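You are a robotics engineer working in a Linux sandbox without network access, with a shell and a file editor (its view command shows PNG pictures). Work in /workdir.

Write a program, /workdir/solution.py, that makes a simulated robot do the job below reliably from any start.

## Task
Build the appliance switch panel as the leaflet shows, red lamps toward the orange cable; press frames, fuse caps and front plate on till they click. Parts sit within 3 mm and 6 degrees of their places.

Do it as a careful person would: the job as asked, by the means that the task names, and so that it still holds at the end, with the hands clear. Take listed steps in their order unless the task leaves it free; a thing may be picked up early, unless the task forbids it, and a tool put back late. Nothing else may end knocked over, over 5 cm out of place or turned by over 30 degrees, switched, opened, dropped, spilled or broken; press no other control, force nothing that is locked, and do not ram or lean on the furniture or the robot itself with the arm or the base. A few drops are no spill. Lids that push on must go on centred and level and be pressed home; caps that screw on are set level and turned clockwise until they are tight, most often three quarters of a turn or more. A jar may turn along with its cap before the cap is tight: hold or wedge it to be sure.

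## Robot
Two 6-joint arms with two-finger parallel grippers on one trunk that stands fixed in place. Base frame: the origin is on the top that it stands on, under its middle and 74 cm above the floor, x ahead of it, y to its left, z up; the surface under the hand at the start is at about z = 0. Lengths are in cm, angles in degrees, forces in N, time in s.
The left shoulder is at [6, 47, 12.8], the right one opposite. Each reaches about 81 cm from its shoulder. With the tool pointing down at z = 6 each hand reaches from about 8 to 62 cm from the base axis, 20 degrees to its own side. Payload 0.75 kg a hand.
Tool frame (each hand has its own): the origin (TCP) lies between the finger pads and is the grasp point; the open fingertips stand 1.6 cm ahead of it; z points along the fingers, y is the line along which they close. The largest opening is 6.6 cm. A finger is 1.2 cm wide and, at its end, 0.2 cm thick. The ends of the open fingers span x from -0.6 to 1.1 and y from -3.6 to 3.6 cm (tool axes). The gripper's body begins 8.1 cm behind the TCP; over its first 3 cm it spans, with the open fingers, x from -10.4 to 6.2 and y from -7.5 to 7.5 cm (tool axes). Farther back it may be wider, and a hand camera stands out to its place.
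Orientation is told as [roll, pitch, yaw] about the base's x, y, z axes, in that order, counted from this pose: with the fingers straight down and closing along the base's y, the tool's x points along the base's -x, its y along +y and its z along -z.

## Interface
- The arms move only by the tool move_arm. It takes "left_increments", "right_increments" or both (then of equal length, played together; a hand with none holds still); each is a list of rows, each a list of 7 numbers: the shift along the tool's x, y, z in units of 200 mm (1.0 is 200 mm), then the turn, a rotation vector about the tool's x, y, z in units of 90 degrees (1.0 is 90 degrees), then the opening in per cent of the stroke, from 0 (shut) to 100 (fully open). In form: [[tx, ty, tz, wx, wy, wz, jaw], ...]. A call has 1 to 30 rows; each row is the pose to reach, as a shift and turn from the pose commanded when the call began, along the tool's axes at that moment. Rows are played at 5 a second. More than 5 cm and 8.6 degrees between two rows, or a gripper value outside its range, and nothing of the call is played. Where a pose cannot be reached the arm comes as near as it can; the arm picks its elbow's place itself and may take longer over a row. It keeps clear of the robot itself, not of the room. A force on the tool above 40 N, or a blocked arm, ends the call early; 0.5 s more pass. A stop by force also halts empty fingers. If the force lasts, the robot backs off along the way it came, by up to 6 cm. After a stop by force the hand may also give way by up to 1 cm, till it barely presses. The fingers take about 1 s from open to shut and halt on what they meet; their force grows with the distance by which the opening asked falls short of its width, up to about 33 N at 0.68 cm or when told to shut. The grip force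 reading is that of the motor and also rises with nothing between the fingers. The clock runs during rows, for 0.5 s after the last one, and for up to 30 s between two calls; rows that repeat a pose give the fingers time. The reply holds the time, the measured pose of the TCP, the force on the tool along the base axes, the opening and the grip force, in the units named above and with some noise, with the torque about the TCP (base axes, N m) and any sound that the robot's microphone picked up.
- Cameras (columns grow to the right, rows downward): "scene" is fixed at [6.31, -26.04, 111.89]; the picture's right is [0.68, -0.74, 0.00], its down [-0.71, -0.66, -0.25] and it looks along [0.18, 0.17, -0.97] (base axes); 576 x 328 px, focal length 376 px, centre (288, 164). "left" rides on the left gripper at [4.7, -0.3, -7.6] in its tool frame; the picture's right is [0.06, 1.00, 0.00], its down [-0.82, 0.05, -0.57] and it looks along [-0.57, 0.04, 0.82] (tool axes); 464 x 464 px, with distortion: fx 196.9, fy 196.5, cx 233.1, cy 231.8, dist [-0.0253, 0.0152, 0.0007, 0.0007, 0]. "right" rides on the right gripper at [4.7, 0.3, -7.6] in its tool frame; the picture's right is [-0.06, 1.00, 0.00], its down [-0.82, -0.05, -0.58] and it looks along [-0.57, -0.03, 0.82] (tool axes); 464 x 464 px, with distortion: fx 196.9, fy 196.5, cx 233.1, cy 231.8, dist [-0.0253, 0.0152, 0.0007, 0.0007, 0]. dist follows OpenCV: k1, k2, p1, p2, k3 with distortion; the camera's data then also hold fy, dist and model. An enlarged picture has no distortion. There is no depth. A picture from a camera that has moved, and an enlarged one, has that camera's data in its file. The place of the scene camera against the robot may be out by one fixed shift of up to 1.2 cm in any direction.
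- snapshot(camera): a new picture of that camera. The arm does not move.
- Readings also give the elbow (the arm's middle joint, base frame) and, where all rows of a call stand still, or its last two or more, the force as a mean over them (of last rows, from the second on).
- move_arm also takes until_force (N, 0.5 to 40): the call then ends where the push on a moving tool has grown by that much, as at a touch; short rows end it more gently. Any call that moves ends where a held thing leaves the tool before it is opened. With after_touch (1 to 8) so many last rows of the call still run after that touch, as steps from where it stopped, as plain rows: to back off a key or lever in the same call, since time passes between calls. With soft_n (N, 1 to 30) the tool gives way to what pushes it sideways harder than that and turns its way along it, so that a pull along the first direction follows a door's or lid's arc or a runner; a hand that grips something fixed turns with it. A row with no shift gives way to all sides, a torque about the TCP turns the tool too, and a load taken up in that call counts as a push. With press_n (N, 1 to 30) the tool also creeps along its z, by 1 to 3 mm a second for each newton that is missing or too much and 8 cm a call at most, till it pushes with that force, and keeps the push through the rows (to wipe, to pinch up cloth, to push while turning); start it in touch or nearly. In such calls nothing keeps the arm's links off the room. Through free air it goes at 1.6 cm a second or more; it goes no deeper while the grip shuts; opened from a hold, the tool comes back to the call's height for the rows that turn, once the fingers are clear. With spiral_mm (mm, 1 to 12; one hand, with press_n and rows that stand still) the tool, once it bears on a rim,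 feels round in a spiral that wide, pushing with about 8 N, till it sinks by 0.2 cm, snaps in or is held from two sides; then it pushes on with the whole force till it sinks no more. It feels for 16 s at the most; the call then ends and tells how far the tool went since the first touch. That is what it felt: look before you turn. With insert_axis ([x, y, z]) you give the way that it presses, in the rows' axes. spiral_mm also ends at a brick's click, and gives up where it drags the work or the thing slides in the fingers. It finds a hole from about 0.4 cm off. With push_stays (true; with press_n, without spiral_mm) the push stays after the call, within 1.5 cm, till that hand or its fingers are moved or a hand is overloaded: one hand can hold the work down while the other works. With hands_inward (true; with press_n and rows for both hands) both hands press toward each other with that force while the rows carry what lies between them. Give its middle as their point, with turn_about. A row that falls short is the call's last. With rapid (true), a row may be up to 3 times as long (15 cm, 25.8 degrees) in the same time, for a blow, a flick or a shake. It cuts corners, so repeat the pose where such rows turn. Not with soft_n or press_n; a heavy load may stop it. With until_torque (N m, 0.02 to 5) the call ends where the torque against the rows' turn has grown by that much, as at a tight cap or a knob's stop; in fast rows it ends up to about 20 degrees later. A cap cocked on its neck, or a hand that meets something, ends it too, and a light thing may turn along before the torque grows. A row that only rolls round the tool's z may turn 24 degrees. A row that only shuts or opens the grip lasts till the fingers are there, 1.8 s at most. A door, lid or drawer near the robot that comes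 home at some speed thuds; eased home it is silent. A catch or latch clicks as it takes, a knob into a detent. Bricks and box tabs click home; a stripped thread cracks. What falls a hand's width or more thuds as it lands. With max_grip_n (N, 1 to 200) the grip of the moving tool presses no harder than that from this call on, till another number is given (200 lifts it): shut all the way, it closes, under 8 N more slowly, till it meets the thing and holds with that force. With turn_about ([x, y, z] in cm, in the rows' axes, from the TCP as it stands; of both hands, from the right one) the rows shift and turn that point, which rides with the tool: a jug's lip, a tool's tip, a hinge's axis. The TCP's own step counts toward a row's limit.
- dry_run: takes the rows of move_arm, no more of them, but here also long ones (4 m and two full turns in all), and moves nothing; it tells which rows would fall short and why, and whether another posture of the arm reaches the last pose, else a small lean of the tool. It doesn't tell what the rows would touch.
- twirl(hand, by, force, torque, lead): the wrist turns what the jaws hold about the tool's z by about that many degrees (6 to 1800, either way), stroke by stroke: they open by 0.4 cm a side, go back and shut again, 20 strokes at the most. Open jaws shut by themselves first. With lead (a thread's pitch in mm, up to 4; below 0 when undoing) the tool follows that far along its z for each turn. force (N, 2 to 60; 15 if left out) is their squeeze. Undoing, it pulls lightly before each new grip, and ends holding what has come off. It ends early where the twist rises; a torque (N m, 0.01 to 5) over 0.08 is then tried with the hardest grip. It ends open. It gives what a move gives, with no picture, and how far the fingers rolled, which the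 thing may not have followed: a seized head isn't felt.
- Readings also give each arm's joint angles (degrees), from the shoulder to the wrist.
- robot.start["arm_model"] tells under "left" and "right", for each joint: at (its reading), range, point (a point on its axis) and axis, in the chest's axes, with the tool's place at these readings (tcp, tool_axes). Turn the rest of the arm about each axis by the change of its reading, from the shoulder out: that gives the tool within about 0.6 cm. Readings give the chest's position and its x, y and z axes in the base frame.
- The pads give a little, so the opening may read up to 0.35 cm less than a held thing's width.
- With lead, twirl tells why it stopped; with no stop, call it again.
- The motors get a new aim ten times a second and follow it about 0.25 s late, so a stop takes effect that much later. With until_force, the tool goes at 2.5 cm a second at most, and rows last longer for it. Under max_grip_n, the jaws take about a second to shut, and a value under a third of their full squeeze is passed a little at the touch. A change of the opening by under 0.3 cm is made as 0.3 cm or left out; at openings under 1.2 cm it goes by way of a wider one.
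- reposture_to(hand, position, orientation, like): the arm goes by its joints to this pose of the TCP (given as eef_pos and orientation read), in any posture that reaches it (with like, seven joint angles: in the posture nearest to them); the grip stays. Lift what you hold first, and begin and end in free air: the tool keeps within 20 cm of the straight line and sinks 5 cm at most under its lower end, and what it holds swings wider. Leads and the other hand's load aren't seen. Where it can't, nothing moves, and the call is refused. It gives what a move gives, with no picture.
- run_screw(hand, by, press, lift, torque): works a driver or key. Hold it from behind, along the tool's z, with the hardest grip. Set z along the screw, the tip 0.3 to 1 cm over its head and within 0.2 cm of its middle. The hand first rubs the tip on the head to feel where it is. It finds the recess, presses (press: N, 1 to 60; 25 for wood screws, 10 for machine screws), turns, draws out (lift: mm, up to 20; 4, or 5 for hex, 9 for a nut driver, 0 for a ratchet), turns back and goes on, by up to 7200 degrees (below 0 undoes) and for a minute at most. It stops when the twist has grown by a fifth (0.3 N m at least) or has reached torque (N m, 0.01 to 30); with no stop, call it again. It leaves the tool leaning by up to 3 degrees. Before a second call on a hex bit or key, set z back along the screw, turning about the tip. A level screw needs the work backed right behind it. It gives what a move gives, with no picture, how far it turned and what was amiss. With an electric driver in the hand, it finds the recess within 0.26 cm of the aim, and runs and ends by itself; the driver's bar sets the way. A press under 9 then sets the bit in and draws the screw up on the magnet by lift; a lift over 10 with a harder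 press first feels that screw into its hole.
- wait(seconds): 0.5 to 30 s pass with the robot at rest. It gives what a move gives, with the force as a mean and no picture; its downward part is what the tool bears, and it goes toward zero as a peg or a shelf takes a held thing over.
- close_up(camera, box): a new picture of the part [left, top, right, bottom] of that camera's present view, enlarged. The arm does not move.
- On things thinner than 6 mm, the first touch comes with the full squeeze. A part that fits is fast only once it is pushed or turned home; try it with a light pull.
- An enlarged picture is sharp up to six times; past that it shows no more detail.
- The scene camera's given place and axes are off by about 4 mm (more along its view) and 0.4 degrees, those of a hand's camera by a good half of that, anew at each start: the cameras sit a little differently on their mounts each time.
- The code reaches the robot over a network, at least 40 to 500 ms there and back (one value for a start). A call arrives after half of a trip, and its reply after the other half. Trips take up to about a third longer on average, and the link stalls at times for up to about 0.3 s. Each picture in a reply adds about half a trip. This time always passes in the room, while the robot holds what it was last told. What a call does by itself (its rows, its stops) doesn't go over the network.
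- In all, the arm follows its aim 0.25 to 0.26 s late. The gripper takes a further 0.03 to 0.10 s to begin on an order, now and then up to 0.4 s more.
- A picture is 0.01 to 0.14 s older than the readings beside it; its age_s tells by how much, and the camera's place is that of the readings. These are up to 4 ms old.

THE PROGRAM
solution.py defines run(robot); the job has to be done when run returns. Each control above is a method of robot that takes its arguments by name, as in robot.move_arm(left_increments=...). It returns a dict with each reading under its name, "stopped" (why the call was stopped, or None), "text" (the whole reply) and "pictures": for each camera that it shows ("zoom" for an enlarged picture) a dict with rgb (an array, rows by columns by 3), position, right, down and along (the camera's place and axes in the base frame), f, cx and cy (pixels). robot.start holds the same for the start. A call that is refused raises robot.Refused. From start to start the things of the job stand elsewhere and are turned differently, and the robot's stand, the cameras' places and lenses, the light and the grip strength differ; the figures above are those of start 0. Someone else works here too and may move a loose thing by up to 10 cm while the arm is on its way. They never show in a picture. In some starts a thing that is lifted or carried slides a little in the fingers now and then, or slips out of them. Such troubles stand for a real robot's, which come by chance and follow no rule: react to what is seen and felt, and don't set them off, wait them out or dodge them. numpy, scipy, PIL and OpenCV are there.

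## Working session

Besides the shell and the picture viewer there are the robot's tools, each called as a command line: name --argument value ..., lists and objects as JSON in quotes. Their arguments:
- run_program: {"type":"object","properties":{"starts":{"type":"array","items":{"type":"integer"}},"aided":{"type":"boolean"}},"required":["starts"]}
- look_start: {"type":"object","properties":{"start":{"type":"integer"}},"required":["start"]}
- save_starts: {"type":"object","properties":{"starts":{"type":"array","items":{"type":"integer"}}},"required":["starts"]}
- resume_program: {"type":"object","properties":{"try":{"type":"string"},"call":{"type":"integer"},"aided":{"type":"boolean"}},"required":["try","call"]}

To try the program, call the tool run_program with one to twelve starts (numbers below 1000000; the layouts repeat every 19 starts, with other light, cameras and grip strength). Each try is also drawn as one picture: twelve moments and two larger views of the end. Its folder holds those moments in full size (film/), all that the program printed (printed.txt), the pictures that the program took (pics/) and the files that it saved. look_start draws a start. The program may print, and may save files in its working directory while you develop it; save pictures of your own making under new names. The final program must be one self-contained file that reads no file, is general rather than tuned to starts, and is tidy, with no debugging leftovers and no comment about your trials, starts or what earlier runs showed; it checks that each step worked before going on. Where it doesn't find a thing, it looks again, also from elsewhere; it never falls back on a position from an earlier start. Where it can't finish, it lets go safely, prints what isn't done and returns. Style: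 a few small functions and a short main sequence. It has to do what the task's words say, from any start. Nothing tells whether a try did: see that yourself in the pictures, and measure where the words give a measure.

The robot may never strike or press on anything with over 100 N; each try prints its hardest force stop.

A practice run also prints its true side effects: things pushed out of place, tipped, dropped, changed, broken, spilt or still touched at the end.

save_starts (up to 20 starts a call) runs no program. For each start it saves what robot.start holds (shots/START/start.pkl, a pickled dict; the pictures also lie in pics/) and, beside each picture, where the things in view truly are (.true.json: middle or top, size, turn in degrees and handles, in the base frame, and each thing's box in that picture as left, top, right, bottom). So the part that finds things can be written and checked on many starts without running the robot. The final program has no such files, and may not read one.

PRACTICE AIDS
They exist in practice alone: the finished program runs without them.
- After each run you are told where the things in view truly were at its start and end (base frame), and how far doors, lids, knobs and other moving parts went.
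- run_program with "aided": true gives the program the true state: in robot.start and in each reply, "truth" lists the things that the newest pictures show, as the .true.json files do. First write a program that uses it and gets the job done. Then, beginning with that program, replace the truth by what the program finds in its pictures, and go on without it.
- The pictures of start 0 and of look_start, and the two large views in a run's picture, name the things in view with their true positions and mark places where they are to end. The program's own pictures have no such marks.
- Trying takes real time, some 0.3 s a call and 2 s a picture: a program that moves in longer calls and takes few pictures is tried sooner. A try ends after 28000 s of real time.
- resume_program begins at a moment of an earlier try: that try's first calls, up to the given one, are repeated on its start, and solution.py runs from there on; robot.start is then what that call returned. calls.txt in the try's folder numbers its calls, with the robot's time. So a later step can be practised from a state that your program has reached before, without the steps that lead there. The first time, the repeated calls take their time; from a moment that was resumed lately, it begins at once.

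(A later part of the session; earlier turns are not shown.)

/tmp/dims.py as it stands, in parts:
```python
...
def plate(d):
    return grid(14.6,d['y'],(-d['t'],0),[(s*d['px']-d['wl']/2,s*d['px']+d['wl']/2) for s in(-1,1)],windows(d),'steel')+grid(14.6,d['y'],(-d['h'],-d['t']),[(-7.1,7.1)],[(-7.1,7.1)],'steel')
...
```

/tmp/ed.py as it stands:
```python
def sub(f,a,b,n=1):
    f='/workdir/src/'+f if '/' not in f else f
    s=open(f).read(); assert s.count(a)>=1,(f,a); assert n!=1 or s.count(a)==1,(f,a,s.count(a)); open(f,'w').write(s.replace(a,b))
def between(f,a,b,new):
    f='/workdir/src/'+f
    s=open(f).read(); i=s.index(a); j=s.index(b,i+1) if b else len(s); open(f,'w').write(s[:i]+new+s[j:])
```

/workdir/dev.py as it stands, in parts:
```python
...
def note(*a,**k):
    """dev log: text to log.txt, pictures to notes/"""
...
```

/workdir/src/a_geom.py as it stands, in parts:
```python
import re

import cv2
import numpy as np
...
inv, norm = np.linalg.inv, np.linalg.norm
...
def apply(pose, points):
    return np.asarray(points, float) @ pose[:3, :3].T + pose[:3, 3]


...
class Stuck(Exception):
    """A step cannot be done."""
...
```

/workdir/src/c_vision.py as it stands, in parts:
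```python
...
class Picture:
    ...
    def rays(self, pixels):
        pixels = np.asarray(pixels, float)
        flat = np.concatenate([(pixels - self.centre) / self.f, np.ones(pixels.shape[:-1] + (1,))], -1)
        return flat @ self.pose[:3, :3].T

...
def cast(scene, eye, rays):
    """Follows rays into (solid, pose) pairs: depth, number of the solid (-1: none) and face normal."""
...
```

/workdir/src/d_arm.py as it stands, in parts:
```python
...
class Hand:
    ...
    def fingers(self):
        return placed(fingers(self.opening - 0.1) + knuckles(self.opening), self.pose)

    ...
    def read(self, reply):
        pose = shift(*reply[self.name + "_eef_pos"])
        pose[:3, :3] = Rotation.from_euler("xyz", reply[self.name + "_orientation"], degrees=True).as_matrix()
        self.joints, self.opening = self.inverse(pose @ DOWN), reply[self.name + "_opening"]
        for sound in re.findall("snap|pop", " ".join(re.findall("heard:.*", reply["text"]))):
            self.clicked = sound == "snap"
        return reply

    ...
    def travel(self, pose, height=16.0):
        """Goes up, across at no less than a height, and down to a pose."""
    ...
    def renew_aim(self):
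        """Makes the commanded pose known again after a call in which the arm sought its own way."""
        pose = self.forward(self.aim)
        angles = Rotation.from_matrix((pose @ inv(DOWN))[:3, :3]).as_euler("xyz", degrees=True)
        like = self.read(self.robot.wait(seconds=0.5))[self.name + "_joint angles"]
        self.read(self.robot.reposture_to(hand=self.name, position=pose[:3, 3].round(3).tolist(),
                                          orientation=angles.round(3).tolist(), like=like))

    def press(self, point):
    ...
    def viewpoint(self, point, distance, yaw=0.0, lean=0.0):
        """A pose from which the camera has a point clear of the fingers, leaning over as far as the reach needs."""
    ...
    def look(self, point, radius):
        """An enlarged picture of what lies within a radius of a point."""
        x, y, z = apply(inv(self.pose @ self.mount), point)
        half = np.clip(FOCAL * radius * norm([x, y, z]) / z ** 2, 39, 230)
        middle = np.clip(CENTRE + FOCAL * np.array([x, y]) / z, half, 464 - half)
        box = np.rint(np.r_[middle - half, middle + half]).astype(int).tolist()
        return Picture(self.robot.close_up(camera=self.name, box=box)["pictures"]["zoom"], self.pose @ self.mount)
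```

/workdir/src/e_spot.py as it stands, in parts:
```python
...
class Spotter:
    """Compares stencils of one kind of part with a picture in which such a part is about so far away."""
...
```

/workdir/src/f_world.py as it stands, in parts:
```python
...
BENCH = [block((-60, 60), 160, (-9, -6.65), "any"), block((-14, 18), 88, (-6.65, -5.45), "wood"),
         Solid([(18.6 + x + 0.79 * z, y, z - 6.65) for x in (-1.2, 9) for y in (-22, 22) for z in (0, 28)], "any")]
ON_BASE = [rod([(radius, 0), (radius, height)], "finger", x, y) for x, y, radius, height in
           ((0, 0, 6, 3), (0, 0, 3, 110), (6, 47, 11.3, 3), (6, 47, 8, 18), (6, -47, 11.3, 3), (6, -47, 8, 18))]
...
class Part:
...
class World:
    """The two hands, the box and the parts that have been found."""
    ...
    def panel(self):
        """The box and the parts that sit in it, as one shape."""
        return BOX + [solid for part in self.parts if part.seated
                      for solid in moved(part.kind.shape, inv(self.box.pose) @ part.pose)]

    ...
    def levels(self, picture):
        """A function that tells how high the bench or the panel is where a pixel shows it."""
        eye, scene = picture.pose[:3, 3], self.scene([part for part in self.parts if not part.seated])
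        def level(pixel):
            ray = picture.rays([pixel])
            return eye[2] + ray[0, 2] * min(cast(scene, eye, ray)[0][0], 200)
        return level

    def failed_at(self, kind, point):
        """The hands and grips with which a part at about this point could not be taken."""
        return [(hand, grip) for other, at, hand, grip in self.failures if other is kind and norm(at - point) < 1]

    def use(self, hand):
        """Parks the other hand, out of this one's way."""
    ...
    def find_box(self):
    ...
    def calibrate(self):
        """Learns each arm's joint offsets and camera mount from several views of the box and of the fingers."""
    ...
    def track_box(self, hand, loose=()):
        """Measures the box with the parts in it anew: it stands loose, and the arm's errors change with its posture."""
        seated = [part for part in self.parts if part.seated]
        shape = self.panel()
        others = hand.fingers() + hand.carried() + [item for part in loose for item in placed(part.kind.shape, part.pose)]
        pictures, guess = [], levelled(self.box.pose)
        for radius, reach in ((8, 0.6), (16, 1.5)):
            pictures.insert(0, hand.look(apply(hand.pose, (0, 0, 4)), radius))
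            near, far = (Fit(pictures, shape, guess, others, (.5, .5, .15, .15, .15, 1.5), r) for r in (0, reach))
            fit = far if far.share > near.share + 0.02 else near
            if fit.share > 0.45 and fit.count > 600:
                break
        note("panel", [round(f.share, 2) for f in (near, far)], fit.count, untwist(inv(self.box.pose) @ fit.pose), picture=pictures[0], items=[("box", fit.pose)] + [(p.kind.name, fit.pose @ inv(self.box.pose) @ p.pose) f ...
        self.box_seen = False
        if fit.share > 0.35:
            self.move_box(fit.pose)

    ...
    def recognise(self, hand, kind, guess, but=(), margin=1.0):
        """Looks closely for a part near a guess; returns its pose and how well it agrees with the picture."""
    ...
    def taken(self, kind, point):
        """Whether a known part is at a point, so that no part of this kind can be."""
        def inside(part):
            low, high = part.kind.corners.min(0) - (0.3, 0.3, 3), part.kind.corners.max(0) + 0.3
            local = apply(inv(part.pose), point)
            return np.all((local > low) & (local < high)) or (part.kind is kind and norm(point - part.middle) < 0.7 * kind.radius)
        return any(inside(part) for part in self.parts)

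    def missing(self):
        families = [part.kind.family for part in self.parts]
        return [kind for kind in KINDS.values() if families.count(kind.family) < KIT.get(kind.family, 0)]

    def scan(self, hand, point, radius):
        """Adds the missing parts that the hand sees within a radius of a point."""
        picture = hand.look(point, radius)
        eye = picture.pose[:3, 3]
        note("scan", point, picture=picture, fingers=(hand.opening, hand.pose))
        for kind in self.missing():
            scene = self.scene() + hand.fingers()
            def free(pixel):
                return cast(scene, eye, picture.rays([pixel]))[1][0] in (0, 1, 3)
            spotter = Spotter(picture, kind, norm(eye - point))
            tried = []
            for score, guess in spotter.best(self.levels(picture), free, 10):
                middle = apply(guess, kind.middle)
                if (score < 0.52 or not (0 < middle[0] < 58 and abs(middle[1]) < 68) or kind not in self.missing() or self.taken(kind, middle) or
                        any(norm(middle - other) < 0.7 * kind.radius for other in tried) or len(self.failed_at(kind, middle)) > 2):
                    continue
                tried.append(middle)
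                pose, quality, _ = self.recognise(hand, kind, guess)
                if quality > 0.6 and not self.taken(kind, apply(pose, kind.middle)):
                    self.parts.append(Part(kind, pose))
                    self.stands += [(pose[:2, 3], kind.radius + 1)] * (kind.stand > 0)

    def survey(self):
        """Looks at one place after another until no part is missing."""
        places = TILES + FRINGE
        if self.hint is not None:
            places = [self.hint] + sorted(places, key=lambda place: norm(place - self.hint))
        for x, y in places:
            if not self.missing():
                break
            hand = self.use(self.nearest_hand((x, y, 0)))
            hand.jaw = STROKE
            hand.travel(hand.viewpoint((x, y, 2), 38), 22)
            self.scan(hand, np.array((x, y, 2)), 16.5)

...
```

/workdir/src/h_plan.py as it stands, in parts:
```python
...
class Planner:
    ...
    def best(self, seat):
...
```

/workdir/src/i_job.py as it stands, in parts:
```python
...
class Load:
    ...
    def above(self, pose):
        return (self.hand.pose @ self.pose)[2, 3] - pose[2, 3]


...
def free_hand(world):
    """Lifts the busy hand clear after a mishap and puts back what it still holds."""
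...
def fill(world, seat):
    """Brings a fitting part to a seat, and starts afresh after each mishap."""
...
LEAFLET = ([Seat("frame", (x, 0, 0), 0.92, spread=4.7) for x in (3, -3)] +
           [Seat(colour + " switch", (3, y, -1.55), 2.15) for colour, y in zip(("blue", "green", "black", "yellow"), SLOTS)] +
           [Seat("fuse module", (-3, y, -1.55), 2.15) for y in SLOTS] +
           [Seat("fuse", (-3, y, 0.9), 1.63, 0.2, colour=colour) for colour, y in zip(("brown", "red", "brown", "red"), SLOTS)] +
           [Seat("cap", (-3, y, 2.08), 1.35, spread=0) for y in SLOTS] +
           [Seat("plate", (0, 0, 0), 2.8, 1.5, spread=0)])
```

```bash
cd /workdir; cat src/g_grips.py src/h_plan.py
```

```text
# ---------------------------------------------------------------- where the gripper fits

FINGER_DOTS = np.array([(x, y, 1.6 - back) for back in (0, .3, .6, 1, 1.4, 1.9, 2.5, 3.2, 4.1, 5.5, 7.5)
                        for x in np.linspace(-.3 - .33 * back, .85 + .2 * back, 4) for y in (.02 * back, .2 + .42 * back)])
BODY_DOTS = np.array([(x, y, -8.1) for x in np.linspace(-10.4, 6.2, 10) for y in np.linspace(-7.5, 7.5, 9)] +
                     [(x, y, z) for x in (-10.4, 0, 6.2) for y in (-7.5, 0, 7.5) for z in (-11, -16)] +
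                     [(x, y, -7) for x in (3.5, 6.2) for y in (-1.5, 1.5)])


class Grip:
    """A way to hold a part: the tool's pose in the part's frame, and the width between the fingers."""

    def __init__(self, point, yaw, tilt, width, cost=0.0):
        lift = 0.55 * abs(np.sin(np.radians(tilt)))
        self.pose = shift(*point) @ shift(z=lift) @ turn(z=yaw) @ turn(y=tilt) @ DOWN @ shift(*-TIP)
        self.yaw, self.tilt, self.width, self.cost = yaw, tilt, width, cost


def grips(spots, yaws, width, tilts, cost=0.0):
    return [Grip(spot, yaw, tilt, width, cost + (tilt / 20) ** 2) for spot in spots for yaw in yaws
            for tilt in range(tilts[0], tilts[1] + 1, 6)]


ALONG, ACROSS, ROUND = (-90, 90), (0, 180), range(0, 360, 15)
MODULES = [name for name in KINDS if name.endswith(("switch", "module"))]
MODULE_GRIPS = grips([(0, 0, 2.62)], ALONG, 3.17, (-54, 54)) + grips([(0, 0, 2.62)], ACROSS, 2.0, (-54, 54), 1)
GRIPS = {"frame": [grip for z, cost in ((-.2, 0), (.15, 3)) for grip in grips([(0, 0, z)], ALONG, 5.7, (-36, 36), cost) +
                   grips([(x, y, z) for x in (-2.455, 2.455) for y in (-1.27, 1.27)], ALONG, .79, (-30, 30), cost + 1.5)],
         "plate": grips([(0, y, .75) for y in (-1.27, 1.27)], ALONG, 2.6, (-36, 36)),
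         "cap": grips([(0, 0, .6)], ROUND, 1.56, (-54, 0)),
         "fuse": grips([(0, 0, 1.75)], ROUND, .6, (-54, 0)),
         **dict.fromkeys(MODULES, MODULE_GRIPS)}
BODY_GRIPS = dict.fromkeys(MODULES, [Grip((0, 0, 0.55), yaw, tilt, width) for yaws, width in ((ALONG, 3.95), (ACROSS, 2.16))
                                     for yaw in yaws for tilt in range(-180, 180, 10) if abs(tilt) >= 60])


class Room:
    """Measures how clear of a scene the gripper is."""

    def __init__(self, scene):
        planes = [solid.planes @ inv(pose) for solid, pose in scene]
        self.starts = np.cumsum([0] + [len(p) for p in planes[:-1]])
        self.planes = np.concatenate(planes).astype(np.float32)

    def depth(self, points):
        """About how far each point is outside the scene."""
        heights = self.planes[:, :3] @ np.float32(points).T + self.planes[:, 3:]
        return np.maximum.reduceat(heights, self.starts).min(0)

    def gap(self, pose, opening):
        """What is left of the gripper's clearance after a margin that grows toward the wrist."""
        side = FINGER_DOTS + (0, opening / 2, 0)
        dots = np.r_[side, side * (1, -1, 1), BODY_DOTS]
        return (self.depth(apply(pose, dots)) - 0.07 * (1.6 - dots[:, 2])).min()
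# ---------------------------------------------------------------- choosing how to move a part

SPOTS = [(x, y) for x in (13, 24, 28, 32, 36, 40, 44) for y in range(-44, 45, 4)]
RING = np.array([(r * np.cos(a), r * np.sin(a), 0) for r in (0.3, 0.65, 1) for a in np.arange(16) * np.pi / 8])
RELAY_COST = 3.0


class Seat:
    """A place in the box. On its way down a part first meets something at the height entry above it, and it is
    let go at the height drop. If it has to click, spread tells how far apart the fingers are that press it."""

    def __init__(self, family, place, entry, drop=0.0, spread=None, colour=None):
        self.kind, self.pose, self.colour = KINDS[family], shift(*place), colour
        self.entry, self.drop, self.spread = entry, drop, spread
        self.name = f"{colour or ''} {family} at x {place[0]}, y {place[1]} in the box".strip()

    def fits(self, part):
        return not part.seated and part.kind.family == self.kind.family and part.colour in (None, self.colour)


class Move:
    """One pick and place. Its target is in the box's frame if it is the seat, else in the base frame."""

    def __init__(self, cost, hand, grip, target, final):
        self.cost, self.hand, self.grip, self.target, self.final = cost, hand, grip, target, final


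class Planner:
    """Finds the easiest way of a part to its seat, if need be by way of a free spot where it is gripped anew."""

    def __init__(self, world, part):
        self.world, self.part, self.kind = world, part, part.kind
        self.room, self.known = Room(world.scene([part])), {}

    def strain(self, hand, grip, pose, play):
        """The cost of a grip on the part at a pose, with the fingers some play wider; infinite if it cannot be had."""
        tool = pose @ grip.pose
        key = hand.name, grip.width + play, np.rint(20 * tool).astype(int).tobytes()
            left = min(hand.room(p) for p in (tool, shift(z=4) @ tool, tool @ shift(z=-4)))
            gap = self.room.gap(tool, min(grip.width + play, STROKE)) if left > 3 else 0
            self.known[key] = 10 / left + 0.05 / gap if gap > 0.05 else np.inf

    def picks(self, grips):
        """The grips that can be had where the part lies, with their costs; those that were tried before cost more."""
        options = [(self.strain(hand, grip, self.part.pose, 1.2), hand, grip) for hand in self.world.hands for grip in grips]
        failed = [(hand, grip.yaw) for hand, grip in self.world.failed_at(self.kind, self.part.middle)]
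        return [(cost + grip.cost / 4 + failed.count((hand, grip.yaw)), hand, grip)
                for cost, hand, grip in options if cost < np.inf]

    def insertions(self, seat):
        box = shift(z=seat.drop) @ self.world.box.pose
        moves = [Move(grip.cost + self.strain(hand, grip, box @ target, 0.1 if seat.drop > 1 else 0.5), hand, grip, target, True)
                 for hand in self.world.hands for grip in GRIPS[self.kind.family]
                 for target in seat.kind.alike(seat.pose, 15)]
        return sorted((move for move in moves if move.cost < np.inf), key=lambda move: move.cost)

    def free_spots(self):
        """Level places on the board or the table with nothing on them."""
        ring = RING * (self.kind.radius + 0.8)
        for x, y in SPOTS:
            for level in (0, 1.2):
                if (self.room.depth(ring + (x, y, level + 0.7)).min() > 0.5 and
                        self.room.depth(ring + (x, y, level - 0.3)).max() < 0 and
                        all(norm(at - (x, y)) > radius + self.kind.radius for at, radius in self.world.stands)):
                    yield shift(x, y, level)

    def relays(self, picks, rests, onward):
        """Moves that set the part down elsewhere in one of some rests, with the cost of the onward moves from there."""
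        picks = sorted(picks, key=lambda pick: pick[0])[:24]
        ways = [(0.02 * (norm(spot[:3, 3] - self.part.middle) + norm(spot[:3, 3] - self.world.box.middle)), spot)
                for spot in self.free_spots()]
        good = 0
        for way, spot in sorted(ways, key=lambda item: item[0]):
            if good > 30 or not picks:
                return
            for pose in [spot @ turn(z=yaw) @ rest for yaw in range(0, 360, 30) for rest in rests]:
                cost, hand, grip = min(((cost + self.strain(hand, grip, pose, 1.2), hand, grip)
                                        for cost, hand, grip in picks), key=lambda pick: pick[0])
                if cost < np.inf:
                    later = min([move.cost + self.strain(move.hand, move.grip, pose, 1.2) for move in onward] + [40])
                    good += later < 40
                    yield Move(RELAY_COST + cost + way + later, hand, grip, pose, False)

    def best(self, seat):
        family = self.kind.family
        picks, insertions = self.picks(GRIPS[family]), self.insertions(seat)
        if not insertions:
            return None
        costs = {(hand, grip): cost for cost, hand, grip in picks}
        moves = [Move(move.cost + costs[move.hand, move.grip], move.hand, move.grip, move.target, True)
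                 for move in insertions if (move.hand, move.grip) in costs]
        if family != "fuse" and min([move.cost for move in moves] + [np.inf]) > insertions[0].cost + RELAY_COST + 1:
            moves += self.relays(picks, UPRIGHT, insertions[:6])
        if not moves and family in BODY_GRIPS:
            slanted = [Move(0, hand, grip, None, False) for hand in self.world.hands for grip in GRIPS[family]
                       if abs(grip.tilt) == 48]
            moves += self.relays(self.picks(BODY_GRIPS[family]), self.kind.rests[1:], slanted)
        return min(moves, key=lambda move: move.cost, default=None)
```

```bash
cd /workdir; cat src/i_job.py
```

```text
# ---------------------------------------------------------------- handling the parts

class Load:
    """A part between the fingers, its pose in the tool's frame, and where it was taken from."""

    def __init__(self, hand, part, grip):
        x, _, z = apply(inv(hand.pose) @ part.pose @ grip.pose, TIP) - TIP
        self.hand, self.part, self.grip, self.pose = hand, part, grip, shift(x, 0, z) @ inv(grip.pose)
        self.origin, self.origin_kind = part.pose, part.kind
        self.measure(fresh=True)
        part.kind = KINDS[part.kind.family]

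    def measure(self, fresh=False):
        """Sees where the part is in the fingers. One picture cannot tell how far off a small part is, so its height
        is trusted while it still stands where it was gripped, and later it is taken to slide only downward."""
        hand, kind, pose = self.hand, self.part.kind, self.hand.pose @ self.pose
        picture = hand.look(apply(pose, kind.middle), max(1.1 * kind.radius + 0.4, 2.5))
        pads = hand.pose @ shift(*TIP) @ turn(y=np.degrees(np.arctan2(-hand.pose[2, 0], -hand.pose[2, 2])))
        shape, small = moved(kind.shape, inv(pads) @ pose), kind.period == 1
        play, reach = ((.15, .05, .005), 0.3) if fresh else ((.005, .05, .3), 0.8)
        firm = Fit([picture], shape, pads, hand.fingers(), (*play, .4, .3 if fresh else 1, .4), reach)
        loose = max((Fit([picture], shape, pads @ turn(y=swing), hand.fingers(),
                         (*(play if small else (.6, .1, .6)), .4, 8, .4), 0.8)
                     for swing in ((0,) if firm.share > 0.33 else (0, -15, 15, -30, 30))), key=lambda fit: fit.share)
        fit = loose if loose.share > firm.share + 0.15 + 0.1 * small and not (small and fresh) else firm
        self.pose = inv(hand.pose) @ fit.pose @ inv(pads) @ pose
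        note("held", round(firm.share, 2), untwist(inv(pads) @ firm.pose), round(loose.share, 2), untwist(inv(pads) @ loose.pose), "LOOSE" * (fit is loose), picture=picture, found=hand.pose @ self.pose, kind=kind.name, fingers=(hand.opening, hand.pose), before=pose)

    def tool_for(self, pose, height=0.0):
        return shift(z=height) @ pose @ inv(self.pose)

    def above(self, pose):
        return (self.hand.pose @ self.pose)[2, 3] - pose[2, 3]


def fuse_colour(picture, part):
    toward = picture.pose[:3, 3] - part.middle
    side = toward - part.pose[:3, 2] * (toward @ part.pose[:3, 2])
    red = picture.most("red", apply(part.pose, (0, 0, 1.6)) + 0.3 * side / norm(side), 0.12)
    note("colour", red)
    return "red" if red > 0.35 else "brown"


def approach(world, hand, part, grip, seat):
    """Puts the open fingers round a part, looking twice on the way; says whether the plan for it still holds."""
    hand.jaw = min(grip.width + 1.4, STROKE)
    hand.travel(part.pose @ grip.pose @ shift(z=-5))
    pose, quality, picture = world.recognise(hand, part.kind, part.pose, [part])
    if quality < 0.5:
        world.lose(part, part.middle)
        raise Mishap("it is not where it was seen")
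    change, part.pose = untwist(inv(part.pose) @ pose), pose
    if seat.colour:
        part.colour = fuse_colour(picture, part)
    if norm(change[:3]) > 1.5 or norm(change[3:]) > 12 or not seat.fits(part):
        return False
    hand.settle(part.pose @ grip.pose @ shift(z=-1.6), within=0.2)
    pose, quality, _ = world.recognise(hand, part.kind, part.pose, [part], 0.3)
    if quality > 0.5:
        change, part.pose = untwist(inv(part.pose) @ pose), pose
        if norm(change[:3]) > 0.6:
            raise Mishap("it has moved")
    hand.settle(part.pose @ grip.pose)
    if norm(hand.miss(part.pose @ grip.pose)) > 0.5:
        note("miss", hand.miss(part.pose @ grip.pose))
        raise Mishap("the fingers do not get round it")
    return True


def lift(hand, part, grip):
    hand.set_jaw(0)
    note("shut", hand.opening, hand.miss(part.pose @ grip.pose))
    if abs(hand.opening - grip.width + 0.1) > 0.35:
        hand.set_jaw(grip.width + 1.4)
        raise Mishap("the fingers did not close on it")
    hand.load = Load(hand, part, grip)
    hand.rise(3)
    hand.load.measure()


def let_go(hand, play):
    load, hand.load = hand.load, None
    load.part.pose = hand.pose @ load.pose
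    hand.set_jaw(load.grip.width + play)
    hand.rise(4)


def set_down(hand, pose):
    load = hand.load
    hand.travel(load.tool_for(pose, 2.5))
    load.measure()
    hand.settle(load.tool_for(pose, 1.5), load.pose[:3, 3], 0.15)
    hand.follow(hand.line(load.tool_for(pose, -0.15)))
    let_go(hand, 1.2)
    load.part.pose = pose


def aim_at(world, hand, target, height, within):
    """Brings the held part to a height over its seat, after a new look at both."""
    load = hand.load
    load.measure()
    world.track_box(hand)
    if not world.box_seen:
        raise Mishap("the box is not where it was")
    pose = world.box.pose @ target
    hand.settle(load.tool_for(pose, height), load.pose[:3, 3], within, 6)
    note("over", untwist(inv(pose) @ hand.pose @ load.pose), force(hand))
    return pose


def enter(world, hand, seat, target):
    """Lowers the held part into its seat, feeling for the way in if it catches."""
    load = hand.load
    for _ in range(3):
        pose, foot = aim_at(world, hand, target, seat.entry + 0.3, 0.08), load.pose[:3, 3]
        hand.follow([hand.trim(load.tool_for(pose, seat.entry - 0.6), foot, FINE_JOINTS)])
        note("peck", hand.miss(load.tool_for(pose), foot), force(hand))
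        if load.above(pose) < seat.entry - 0.3:
            hand.follow(hand.line(load.tool_for(pose, seat.drop - 0.15)))
            note("down", hand.miss(load.tool_for(pose), foot), force(hand))
        if load.above(pose) > seat.drop + 0.33:
            hand.feel_in(0.25 if seat.colour else 0.4)
            note("felt", hand.miss(load.tool_for(pose), foot), force(hand))
            load.measure()
            world.track_box(hand)
            pose = world.box.pose @ target
            note("seen", hand.miss(load.tool_for(pose), foot))
        aside = norm(hand.miss(load.tool_for(pose), load.pose[:3, 3])[:2])
        if hand.clicked or (load.above(pose) < seat.drop + 0.4 and aside < 0.45):
            return
        hand.rise(seat.entry + 1.2 - load.above(pose))
        hand.renew_aim()
    raise Mishap("it does not go in")


def cover(world, hand, seat, target):
    """Lowers the plate over the caps, as far as the fingers in its windows allow."""
    aim_at(world, hand, target, seat.entry + 0.3, 0.08)
    pose, load = aim_at(world, hand, target, seat.drop + 0.3, 0.06), hand.load
    hand.settle(load.tool_for(pose, seat.drop), load.pose[:3, 3], 0.06)
    note("cover", untwist(inv(pose) @ hand.pose @ load.pose), force(hand))


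def locate(world, hand, part, target):
    """Looks for a part at its seat and round it; returns how well it was seen and how far it is from the seat."""
    world.track_box(hand, [part])
    pose, others = world.box.pose @ target, world.scene([part]) + hand.fingers()
    picture = hand.look(apply(pose, part.kind.middle), 1.1 * part.kind.radius + 0.8)
    home, away = (Fit([picture], part.kind.shape, pose, others, spread, reach)
                  for spread, reach in (((.1, .1, .1, 1.5, 1.5, 1.5), 0.2), ((.6, .6, .8, 6, 6, 6), 1.5)))
    fit = away if away.share > home.share + 0.08 else home
    part.pose = fit.pose
    note("seated", part.kind.name, home.share, untwist(inv(pose) @ home.pose), away.share, untwist(inv(pose) @ away.pose), "AWAY" * (fit is away), picture=picture, found=fit.pose, kind=part.kind.name, fingers=(hand.opening, hand.pose))
    note("   truth", apply(pose, part.kind.middle), truth(hand, apply(pose, part.kind.middle), 2))
    off = untwist(inv(pose) @ fit.pose)
    return fit.share, norm(off[:2]) < 0.35 and off[2] < 0.5 and norm(off[3:5]) < 6


def lies_in(world, hand, part, target):
    """Whether a part lies in its seat; where the first look leaves doubt, it is looked at from above."""
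    share, near = locate(world, hand, part, target)
    for yaw in (0, -60 * hand.side):
        if near and share > (0.25 if part.kind.name == "frame" else 0.45):
            return True
        hand.travel(hand.viewpoint(part.middle, 20, yaw))
        share, near = locate(world, hand, part, target)
    if share < 0.4:
        world.lose(part, part.middle)
    return near and share >= 0.4


def press_home(hand, seat, pose, grip):
    """Presses on the middle of a part with the lowest corner of the fingertips."""
    tilt = grip.tilt or -6
    corner = np.array([0.819 if tilt < 0 else -0.256, 0, 1.6])
    tool = pose @ shift(z=seat.kind.corners[:, 2].max()) @ turn(z=grip.yaw) @ turn(y=tilt) @ DOWN @ shift(*-corner)
    hand.set_jaw(seat.spread)
    if norm(hand.miss(tool, corner)[:2]) > 2.5:
        hand.travel(shift(z=3) @ tool)
    hand.settle(shift(z=0.6) @ tool, corner)
    hand.follow([hand.trim(tool, corner, FINE_JOINTS)])
    note("touch", hand.miss(tool, corner), force(hand))
    hand.press(corner)
    note("click", hand.clicked, hand.miss(tool, corner))
    hand.rise(4)


def install(world, hand, seat, target):
    """Carries the held part to its seat, puts it in, and presses it home if it has to click."""
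    part, grip, hand.clicked = hand.load.part, hand.load.grip, False
    hand.travel(hand.load.tool_for(world.box.pose @ target, seat.entry + 1.2))
    (cover if seat.drop > 1 else enter)(world, hand, seat, target)
    let_go(hand, 0.3 if seat.drop > 1 else 0.7)
    hand.renew_aim()
    for _ in range(4):
        if seat.spread is not None and hand.clicked:
            world.track_box(hand, [part])
            break
        if not lies_in(world, hand, part, target):
            raise Mishap("it does not lie in its seat")
        if seat.spread is None:
            break
        press_home(hand, seat, world.box.pose @ target, grip)
    else:
        raise Mishap("it does not click")
    part.pose, part.seated = world.box.pose @ target, True


def free_hand(world):
    """Lifts the busy hand clear after a mishap and puts back what it still holds."""
    hand, load = world.busy, world.busy.load
    if load and hand.empty():
        hand.load = None
        world.lose(load.part, hand.pose[:3, 3])
    hand.rise(3)
    hand.renew_aim()
    if hand.load:
        set_down(hand, load.origin)
        load.part.kind = load.origin_kind


def choose(world, seat):
    """The nearest part for a seat that a hand can take, and the move to make with it."""
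    for _ in range(2):
        for part in sorted(filter(seat.fits, world.parts), key=lambda part: norm(part.middle - world.box.middle)):
            if move := Planner(world, part).best(seat):
                return part, move
        world.failures.clear()
        world.survey()
    raise Stuck("no part for it could be found and reached")


def carry(world, seat):
    """Makes one move with a part for a seat; says whether the seat is filled by it."""
    part, move = choose(world, seat)
    hand = world.use(move.hand)
    note("PLAN", seat.name, part.middle, move.hand.name, move.grip.tilt, move.grip.width, move.cost, move.final, move.target[:3, 3])
    world.failures.append((part.kind, part.middle, hand, move.grip))
    if approach(world, hand, part, move.grip, seat):
        lift(hand, part, move.grip)
        if move.final:
            install(world, hand, seat, move.target)
        else:
            set_down(hand, move.target)
    world.failures.pop()
    return part.seated


def fill(world, seat):
    """Brings a fitting part to a seat, and starts afresh after each mishap."""
    troubled = False
    for _ in range(14):
        try:
            if troubled:
                free_hand(world)
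                if not world.box_seen:
                    world.find_box()
                world.survey()
                troubled = False
            if carry(world, seat):
                return
        except Mishap as mishap:
            note("MISHAP", mishap)
            troubled = True
    raise Stuck("it failed too often")


LEAFLET = ([Seat("frame", (x, 0, 0), 0.92, spread=4.7) for x in (3, -3)] +
           [Seat(colour + " switch", (3, y, -1.55), 2.15) for colour, y in zip(("blue", "green", "black", "yellow"), SLOTS)] +
           [Seat("fuse module", (-3, y, -1.55), 2.15) for y in SLOTS] +
           [Seat("fuse", (-3, y, 0.9), 1.63, 0.2, colour=colour) for colour, y in zip(("brown", "red", "brown", "red"), SLOTS)] +
           [Seat("cap", (-3, y, 2.08), 1.35, spread=0) for y in SLOTS] +
           [Seat("plate", (0, 0, 0), 2.8, 1.5, spread=0)])
```

```bash
cd /workdir; sed -n 45,100p src/e_spot.py; cat fake.py; cat /tmp/ed.py; cat sm.sh; cat mg.py
```

```text
    def __init__(self, picture, kind, distance):
        self.picture, self.kind, self.eye = picture, kind, picture.pose[:3, 3]
        self.size = kind.radius * picture.f / distance
        self.zoom = min(1.0, 28 / self.size)
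        self.maps = np.dstack([cv2.resize(picture.paint(name), None, fx=self.zoom, fy=self.zoom,
                                          interpolation=cv2.INTER_AREA) for name in kind.paints])
        self.weights = np.array([WEIGHTS.get(name, 1.0) for name in kind.paints], np.float32)

    def agreement(self, pixels, marks):
        """The correlation between a stencil's paints and those seen at each of some sets of pixels."""
        height, width, count = self.maps.shape
        at = (pixels * self.zoom).astype(int)
        seen = self.maps[np.clip(at[..., 1], 0, height - 1), np.clip(at[..., 0], 0, width - 1)] * self.weights
        seen, marks = seen - seen.mean(-2, keepdims=True), (marks - marks.mean(0)) * self.weights
        power = (marks ** 2).sum() + 1e-6
        return (seen * marks).sum((-1, -2)) / np.sqrt(power * ((seen ** 2).sum((-1, -2)) + 0.03 * power))

    def score(self, pose):
        points, marks = self.kind.stencil(pose, self.eye)
        return self.agreement(self.picture.project(apply(pose, points)), marks)

    def leads(self):
        """Pixels worth a try, each with the paint that it would be the middle of."""
        found, size = [], self.size * self.zoom
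        for key in self.kind.keys:
            paint = self.maps[..., self.kind.paints.index(key)]
            if self.kind.large:
                near = cv2.blur(paint, (int(1.5 * size),) * 2)[::int(0.6 * size), ::int(0.6 * size)]
                found += [(key, at[::-1] * int(0.6 * size)) for at in np.argwhere((near > 0.12) & (near < 0.85))]
                continue
            width = size * (0.45 if len(self.kind.paints) == 1 else 0.15 if key == "red" else 0.3)
            raised = cv2.GaussianBlur(paint, (0, 0), width) - cv2.GaussianBlur(paint, (0, 0), 2 * width)
            peaks = np.argwhere((raised == cv2.dilate(raised, np.ones((int(size / 2) | 1,) * 2))) & (raised > 0.04))
            found += [(key, at[::-1]) for at in peaks[np.argsort(-raised[tuple(peaks.T)])[:int(24 / self.kind.radius)]]]
        return [(key, (at + 0.5) / self.zoom) for key, at in found]

    def guesses(self, key, pixel, level):
        """The best score and pose of each way of lying, for a part with a paint centred near a pixel."""
        kind, picture, found = self.kind, self.picture, []
        steps = np.stack(np.meshgrid(*[np.linspace(-.25, .25, 6 if kind.large else 5) * self.size] * 2), -1).reshape(-1, 2)
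        foot, column = picture.on_level(pixel, level + 1), kind.paints.index(key)
        for rest in kind.rests:
            best = (0, None)
            for yaw in range(0, kind.period if rest[2, 2] > 0.9 else 360, 15):
                pose = shift(*foot[:2], level) @ turn(z=yaw) @ rest
                points, marks = kind.stencil(pose, self.eye)
                points = apply(pose, points)
                middle = np.average(points, 0, marks[:, column] + 1e-6)
                pixels = picture.project(points[::2] + picture.on_level(pixel, middle[2]) - middle)
                scores = self.agreement(pixels + steps[:, None], marks[::2])
                if scores.max() > best[0]:
                    best = scores.max(), shift(*picture.on_level(pixel + steps[scores.argmax()], middle[2]) - middle) @ pose
            found.append(best)
        return [guess for guess in found if guess[0] > 0.3]

"""dev: a kinematic stand-in for the robot, to catch slips of the pen before a real try"""
import pickle, numpy as np
from scipy.spatial.transform import Rotation as Rot
R0=np.diag([-1.,1,-1])
class Fake:
    class Refused(Exception): pass
    def __init__(s,st=2):
        s.start=pickle.load(open(f'/workdir/shots/{st}/start.pkl','rb')); s.P={}; s.op={}; s.t=0
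        for n in('left','right'):
            M=np.eye(4); M[:3,:3]=Rot.from_euler('xyz',s.start[n+'_orientation'],degrees=True).as_matrix()@R0; M[:3,3]=s.start[n+'_eef_pos']; s.P[n]=M; s.op[n]=6.6
    def reply(s):
        r=dict(stopped=None,text='',time=s.t)
        for n,M in s.P.items():
            r[n+'_eef_pos']=list(M[:3,3]); r[n+'_orientation']=list(Rot.from_matrix(M[:3,:3]@R0).as_euler('xyz',degrees=True)); r[n+'_opening']=s.op[n]
            r[n+'_contact_force']=r[n+'_mean force']=[0,0,0]; r[n+'_grasp_force']=0
        return r
    def move_arm(s,**k):
        for n in s.P:
            rows=k.get(n+'_increments')
            if not rows: continue
            assert len(rows)<=30; last=np.eye(4)
            for r in rows:
                D=np.eye(4); D[:3,3]=np.array(r[:3])*20; D[:3,:3]=Rot.from_rotvec(np.array(r[3:6])*np.pi/2).as_matrix(); E=np.linalg.inv(last)@D; last=D
                assert np.linalg.norm(E[:3,3])<5 and np.degrees(Rot.from_matrix(E[:3,:3]).magnitude())<8.6 and 0<=r[6]<=100
            s.P[n]=s.P[n]@D; s.op[n]=r[6]*.066; s.t+=len(rows)*.2+.5
        return s.reply()
    def wait(s,seconds): return s.reply()
    def close_up(s,camera,box):
        assert 0<=box[0]<box[2]<=464 and 0<=box[1]<box[3]<=464,box
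        sg=1 if camera=='left' else -1
        return dict(pictures=dict(zoom=dict(rgb=np.zeros((464,464,3),np.uint8),f=400,cx=232,cy=232,position=(s.P[camera]@[4.7,-.3*sg,-7.6,1])[:3])))
def sub(f,a,b,n=1):
    f='/workdir/src/'+f if '/' not in f else f
    s=open(f).read(); assert s.count(a)>=1,(f,a); assert n!=1 or s.count(a)==1,(f,a,s.count(a)); open(f,'w').write(s.replace(a,b))
def between(f,a,b,new):
    f='/workdir/src/'+f
    s=open(f).read(); i=s.index(a); j=s.index(b,i+1) if b else len(s); open(f,'w').write(s[:i]+new+s[j:])
for r in runs/$1_*; do echo "== ${r#runs/} $(grep -c '^PLAN' $r/log.txt) plans"; awk '/^PLAN/{p=$0} /^(MISHAP|STUCK|CRASH|DONE|click False|miss )|LOOSE|AWAY|heard: (pop|thud)|stopped.*force/{print substr(p,6,34) " | " substr($0,1,150)} /^missing \[.+\]/' $r/log.txt | sed 's/  */ /g'; done
"""dev: margins of the checks"""
import sys,re,glob,numpy as np,collections
np.set_printoptions(precision=2,suppress=True,linewidth=200)
D=collections.defaultdict(list); num=lambda s:[float(x) for x in re.findall(r'-?\d+\.?\d*',s)]
for f in sorted(glob.glob('runs/'+sys.argv[1]+'/log.txt')):
    st=f.split('start')[1].split('/')[0]; kind=None; nrec=0; scans=0; last=None
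    for l in open(f):
        tag=st+(l[l.rindex('#'):].strip() if '#' in l else '')
        if l.startswith('PLAN'): kind=re.search(r'(frame|switch|module|fuse|cap|plate) at',l)[1]; nrec=0
        if l.startswith('scan') and not kind: scans+=1
        if l.startswith('saved s0'): D['-scans'].append((-scans,st))
        if l.startswith('calibrate'): D['calib'].append((num(l)[-1],st))
        if l.startswith('fingers'): D['fingers'].append((num(l)[0],st))
        if l.startswith('recognise'):
            p,s=num(l)[-3:-1]; q=(p+s)/2-max(.45-s,0); nrec+=1
            if kind and nrec==1: D['rec1'].append((q,tag+kind))
            if kind and nrec==2: D['rec2'].append((q,tag+kind))
            if not kind and q>.6: D['scan ok'].append((q,tag))
            if not kind and q<=.6: D['-scan no'].append((-q,tag))
        if l.startswith('panel'): v=num(l.replace('float64','')); D['panel'].append((max(v[:2]),tag)); D['-panel move'].append((-np.hypot(*v[3:5]),tag))
        if l.startswith('shut'): v=num(l); D['-shut miss'].append((-np.linalg.norm(v[1:]),st+kind))
        if l.startswith('seated'): v=num(l); D['seated '+kind].append((max(v[0],v[7]*('AWAY' in l)),tag))
        if l.startswith('   press'): last=num(l)[0]
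        if l.startswith('click'): D['-click '+kind].append((-last,st))
        if l.startswith(('felt','seen')): v=num(l); D['-'+l[:4]+' xy'].append((-np.hypot(*v[:2]),st+kind)); D['-'+l[:4]+' z'].append((-v[2],st+kind))
        if l.startswith('over'): v=num(l); D['-over xy'].append((-np.hypot(*v[:2]),st+kind))
        if l.startswith('peck'): D['pecks '+kind].append((1,''))
        if l.startswith('felt'): D['felts '+kind].append((1,''))
print({k:len(v) for k,v in D.items() if k[:5] in('pecks','felts')})
for k,v in sorted(D.items()):
    if k[:5] not in('pecks','felts'): v.sort(); print(k.strip('-'),len(v),f'med {abs(v[len(v)//2][0]):.2f}:',' '.join(f'{abs(a):.2f}({t})' for a,t in v[:5]))
```

```bash
cd /workdir; cat > /tmp/e1.py <<'EOF'
exec(open('/tmp/ed.py').read())
sub('a_geom.py','import re\n','import re\nfrom contextlib import suppress\n')
sub('i_job.py','hand.travel(hand.viewpoint(part.middle, 20, yaw))','hand.travel(hand.viewpoint(part.middle, 20, yaw, 20))')
sub('i_job.py','where the first look leaves doubt, it is looked at from above.','where the first look leaves doubt, it is looked at from elsewhere.')
sub('d_arm.py','''        self.read(self.robot.reposture_to(hand=self.name, position=pose[:3, 3].round(3).tolist(),
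                                          orientation=angles.round(3).tolist(), like=like))
''','''        with suppress(self.robot.Refused):
            self.read(self.robot.reposture_to(hand=self.name, position=pose[:3, 3].round(3).tolist(),
                                              orientation=angles.round(3).tolist(), like=like))
''')
sub('f_world.py','''        seated = [part for part in self.parts if part.seated]
        shape = self.panel()
''','''        shape = self.panel()
''')
sub('f_world.py','for p in seated], fingers','for p in self.parts if p.seated], fingers')
between('f_world.py','    def scan(self','    def survey(self','''    def worth_a_look(self, kind, point):
        """Whether a missing part of this kind could be at a point, within reach."""
        return (kind in self.missing() and 0 < point[0] < 58 and abs(point[1]) < 68 and
                not self.taken(kind, point) and len(self.failed_at(kind, point)) < 3)

    def scan(self, hand, point, radius):
        """Adds the missing parts that the hand sees within a radius of a point."""
        picture = hand.look(point, radius)
        eye = picture.pose[:3, 3]
        note("scan", point, picture=picture, fingers=(hand.opening, hand.pose))
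        for kind in self.missing():
            scene, tried = self.scene() + hand.fingers(), []

            def free(pixel):
                return cast(scene, eye, picture.rays([pixel]))[1][0] in GROUNDS

            for score, guess in Spotter(picture, kind, norm(eye - point)).best(self.levels(picture), free, 10):
                middle = apply(guess, kind.middle)
                if (score < 0.52 or not self.worth_a_look(kind, middle) or
                        any(norm(middle - other) < 0.7 * kind.radius for other in tried)):
                    continue
                tried.append(middle)
                pose, quality, _ = self.recognise(hand, kind, guess)
                if quality > 0.6 and not self.taken(kind, apply(pose, kind.middle)):
                    self.parts.append(Part(kind, pose))
                    self.stands += [(pose[:2, 3], kind.radius + 1)] * (kind.stand > 0)

''')
sub('f_world.py','ON_BASE = [','GROUNDS = (0, 1, len(BENCH))  # the solids of a scene on which loose parts lie: table, board and the box\'s base\nON_BASE = [')
open('/workdir/src/j_main.py','w').write('''# ---------------------------------------------------------------- the job

def get_ready(world):
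    """Finds the box, learns the arms' errors on it, and finds the parts."""
    for _ in range(3):
        try:
            world.find_box()
            world.calibrate()
            return world.survey()
        except Mishap:
            free_hand(world)
    raise Stuck("the arms cannot move freely")


def run(robot):
    world, seats = World(robot), list(LEAFLET)
    try:
        get_ready(world)
        while seats:
            fill(world, seats[0])
            seats.pop(0)
        print("The panel is built.")
    except (Stuck, Mishap, robot.Refused) as trouble:
        print(f"Stopped because {trouble}. Not done:", "; ".join(seat.name for seat in seats))
        with suppress(Mishap, robot.Refused):
            free_hand(world)
    with suppress(Mishap, robot.Refused):
        world.use(None)
''')
EOF
python3 /tmp/e1.py
cat > build.py <<'EOF'
"""dev: makes the self-contained program from src"""
import glob,re,sys,ast
HEAD='''"""Builds the appliance switch panel: frames, switches, fuse modules, fuses, caps and the front plate.

The hand cameras find the box and the parts by fitting their shapes to pictures. Each part is gripped, measured in
the fingers, lowered into its seat and, where it has to click, pressed home. LEAFLET lists the seats in order.
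"""
'''
parts=[open(f).read().rstrip('\n') for f in sorted(glob.glob('/workdir/src/*.py'))]
text=HEAD+'\n\n\n'.join(parts)+'\n'
lines=[l for l in text.split('\n') if not re.match(r'\s*note\(',l)]
text='\n'.join(lines)
tree=ast.parse(text)
names={n.id for n in ast.walk(tree) if isinstance(n,ast.Name)}
assert not names&{'note','force','truth','raw','open'},names&{'note','force','truth','raw','open'}
out=sys.argv[1] if len(sys.argv)>1 else '/workdir/final.py'
open(out,'w').write(text)
print(len(lines),'lines; over 120:',[i+1 for i,l in enumerate(lines) if len(l)>120])
EOF
python3 build.py; python3 -m pyflakes final.py; python3 -m pycodestyle --max-line-length=120 final.py | head; awk 'length>120{print FILENAME":"FNR": "length}' final.py | wc -l
```

```text
1408 lines; over 120: [470, 681, 693, 836, 867, 907, 966, 989, 990, 995, 1065, 1072, 1373, 1375]
14
python3.13: No module named pyflakes
python3.13: No module named pycodestyle
```

```bash
cd /workdir; awk 'length>120{print FNR": "length": "$0}' final.py; python3 - <<'EOF'
import ast,collections
t=ast.parse(open('/workdir/final.py').read())
# unused locals / globals
loads=collections.Counter(n.id for n in ast.walk(t) if isinstance(n,ast.Name) and isinstance(n.ctx,ast.Load))
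attrs=collections.Counter(n.attr for n in ast.walk(t) if isinstance(n,ast.Attribute) and isinstance(n.ctx,ast.Load))
for n in t.body:
    if isinstance(n,(ast.FunctionDef,ast.ClassDef)) and not loads[n.name]: print('unused',n.name)
    if isinstance(n,ast.Assign):
        for x in ast.walk(n.targets[0]):
            if isinstance(x,ast.Name) and not loads[x.id]: print('unused',x.id)
    if isinstance(n,ast.ClassDef):
        for m in n.body:
            if isinstance(m,ast.FunctionDef) and not attrs[m.name] and m.name!='__init__': print('unused method',m.name)
for n in ast.walk(t):
    if isinstance(n,ast.Attribute) and isinstance(n.ctx,ast.Store) and not attrs[n.attr]: print('unused attr',n.attr)
    if isinstance(n,ast.FunctionDef):
        L={x.id for x in ast.walk(n) if isinstance(x,ast.Name) and isinstance(x.ctx,ast.Load)}
        S={x.id for x in ast.walk(n) if isinstance(x,ast.Name) and isinstance(x.ctx,ast.Store)}|{a.arg for a in n.args.args}
        if S-L-{'_','self'}: print(n.name,S-L-{'_','self'})
EOF
```

```text
470: 121:             reply = self.read(self.robot.move_arm(**{self.name + "_increments": np.round(steps, 6).tolist()}, **options))
681: 123:         steps = np.stack(np.meshgrid(*[np.linspace(-.25, .25, 6 if kind.large else 5) * self.size] * 2), -1).reshape(-1, 2)
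693: 124:                     best = scores.max(), shift(*picture.on_level(pixel + steps[scores.argmax()], middle[2]) - middle) @ pose
836: 121:                 guess = Spotter(picture, self.box.kind, distance).polish(self.box.pose)[1] if not seen else self.box.pose
867: 122:         others = hand.fingers() + hand.carried() + [item for part in loose for item in placed(part.kind.shape, part.pose)]
907: 130:             return np.all((local > low) & (local < high)) or (part.kind is kind and norm(point - part.middle) < 0.7 * kind.radius)
966: 123:                         for x in np.linspace(-.3 - .33 * back, .85 + .2 * back, 4) for y in (.02 * back, .2 + .42 * back)])
989: 121: GRIPS = {"frame": [grip for z, cost in ((-.2, 0), (.15, 3)) for grip in grips([(0, 0, z)], ALONG, 5.7, (-36, 36), cost) +
990: 122:                    grips([(x, y, z) for x in (-2.455, 2.455) for y in (-1.27, 1.27)], ALONG, .79, (-30, 30), cost + 1.5)],
995: 124: BODY_GRIPS = dict.fromkeys(MODULES, [Grip((0, 0, 0.55), yaw, tilt, width) for yaws, width in ((ALONG, 3.95), (ACROSS, 2.16))
1065: 125:         options = [(self.strain(hand, grip, self.part.pose, 1.2), hand, grip) for hand in self.world.hands for grip in grips]
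1072: 129:         moves = [Move(grip.cost + self.strain(hand, grip, box @ target, 0.1 if seat.drop > 1 else 0.5), hand, grip, target, True)
1373: 126:            [Seat(colour + " switch", (3, y, -1.55), 2.15) for colour, y in zip(("blue", "green", "black", "yellow"), SLOTS)] +
1375: 129:            [Seat("fuse", (-3, y, 0.9), 1.63, 0.2, colour=colour) for colour, y in zip(("brown", "red", "brown", "red"), SLOTS)] +
unused angle
unused wrap
unused run
agreement {'count'}
recognise {'share', 'score'}
```

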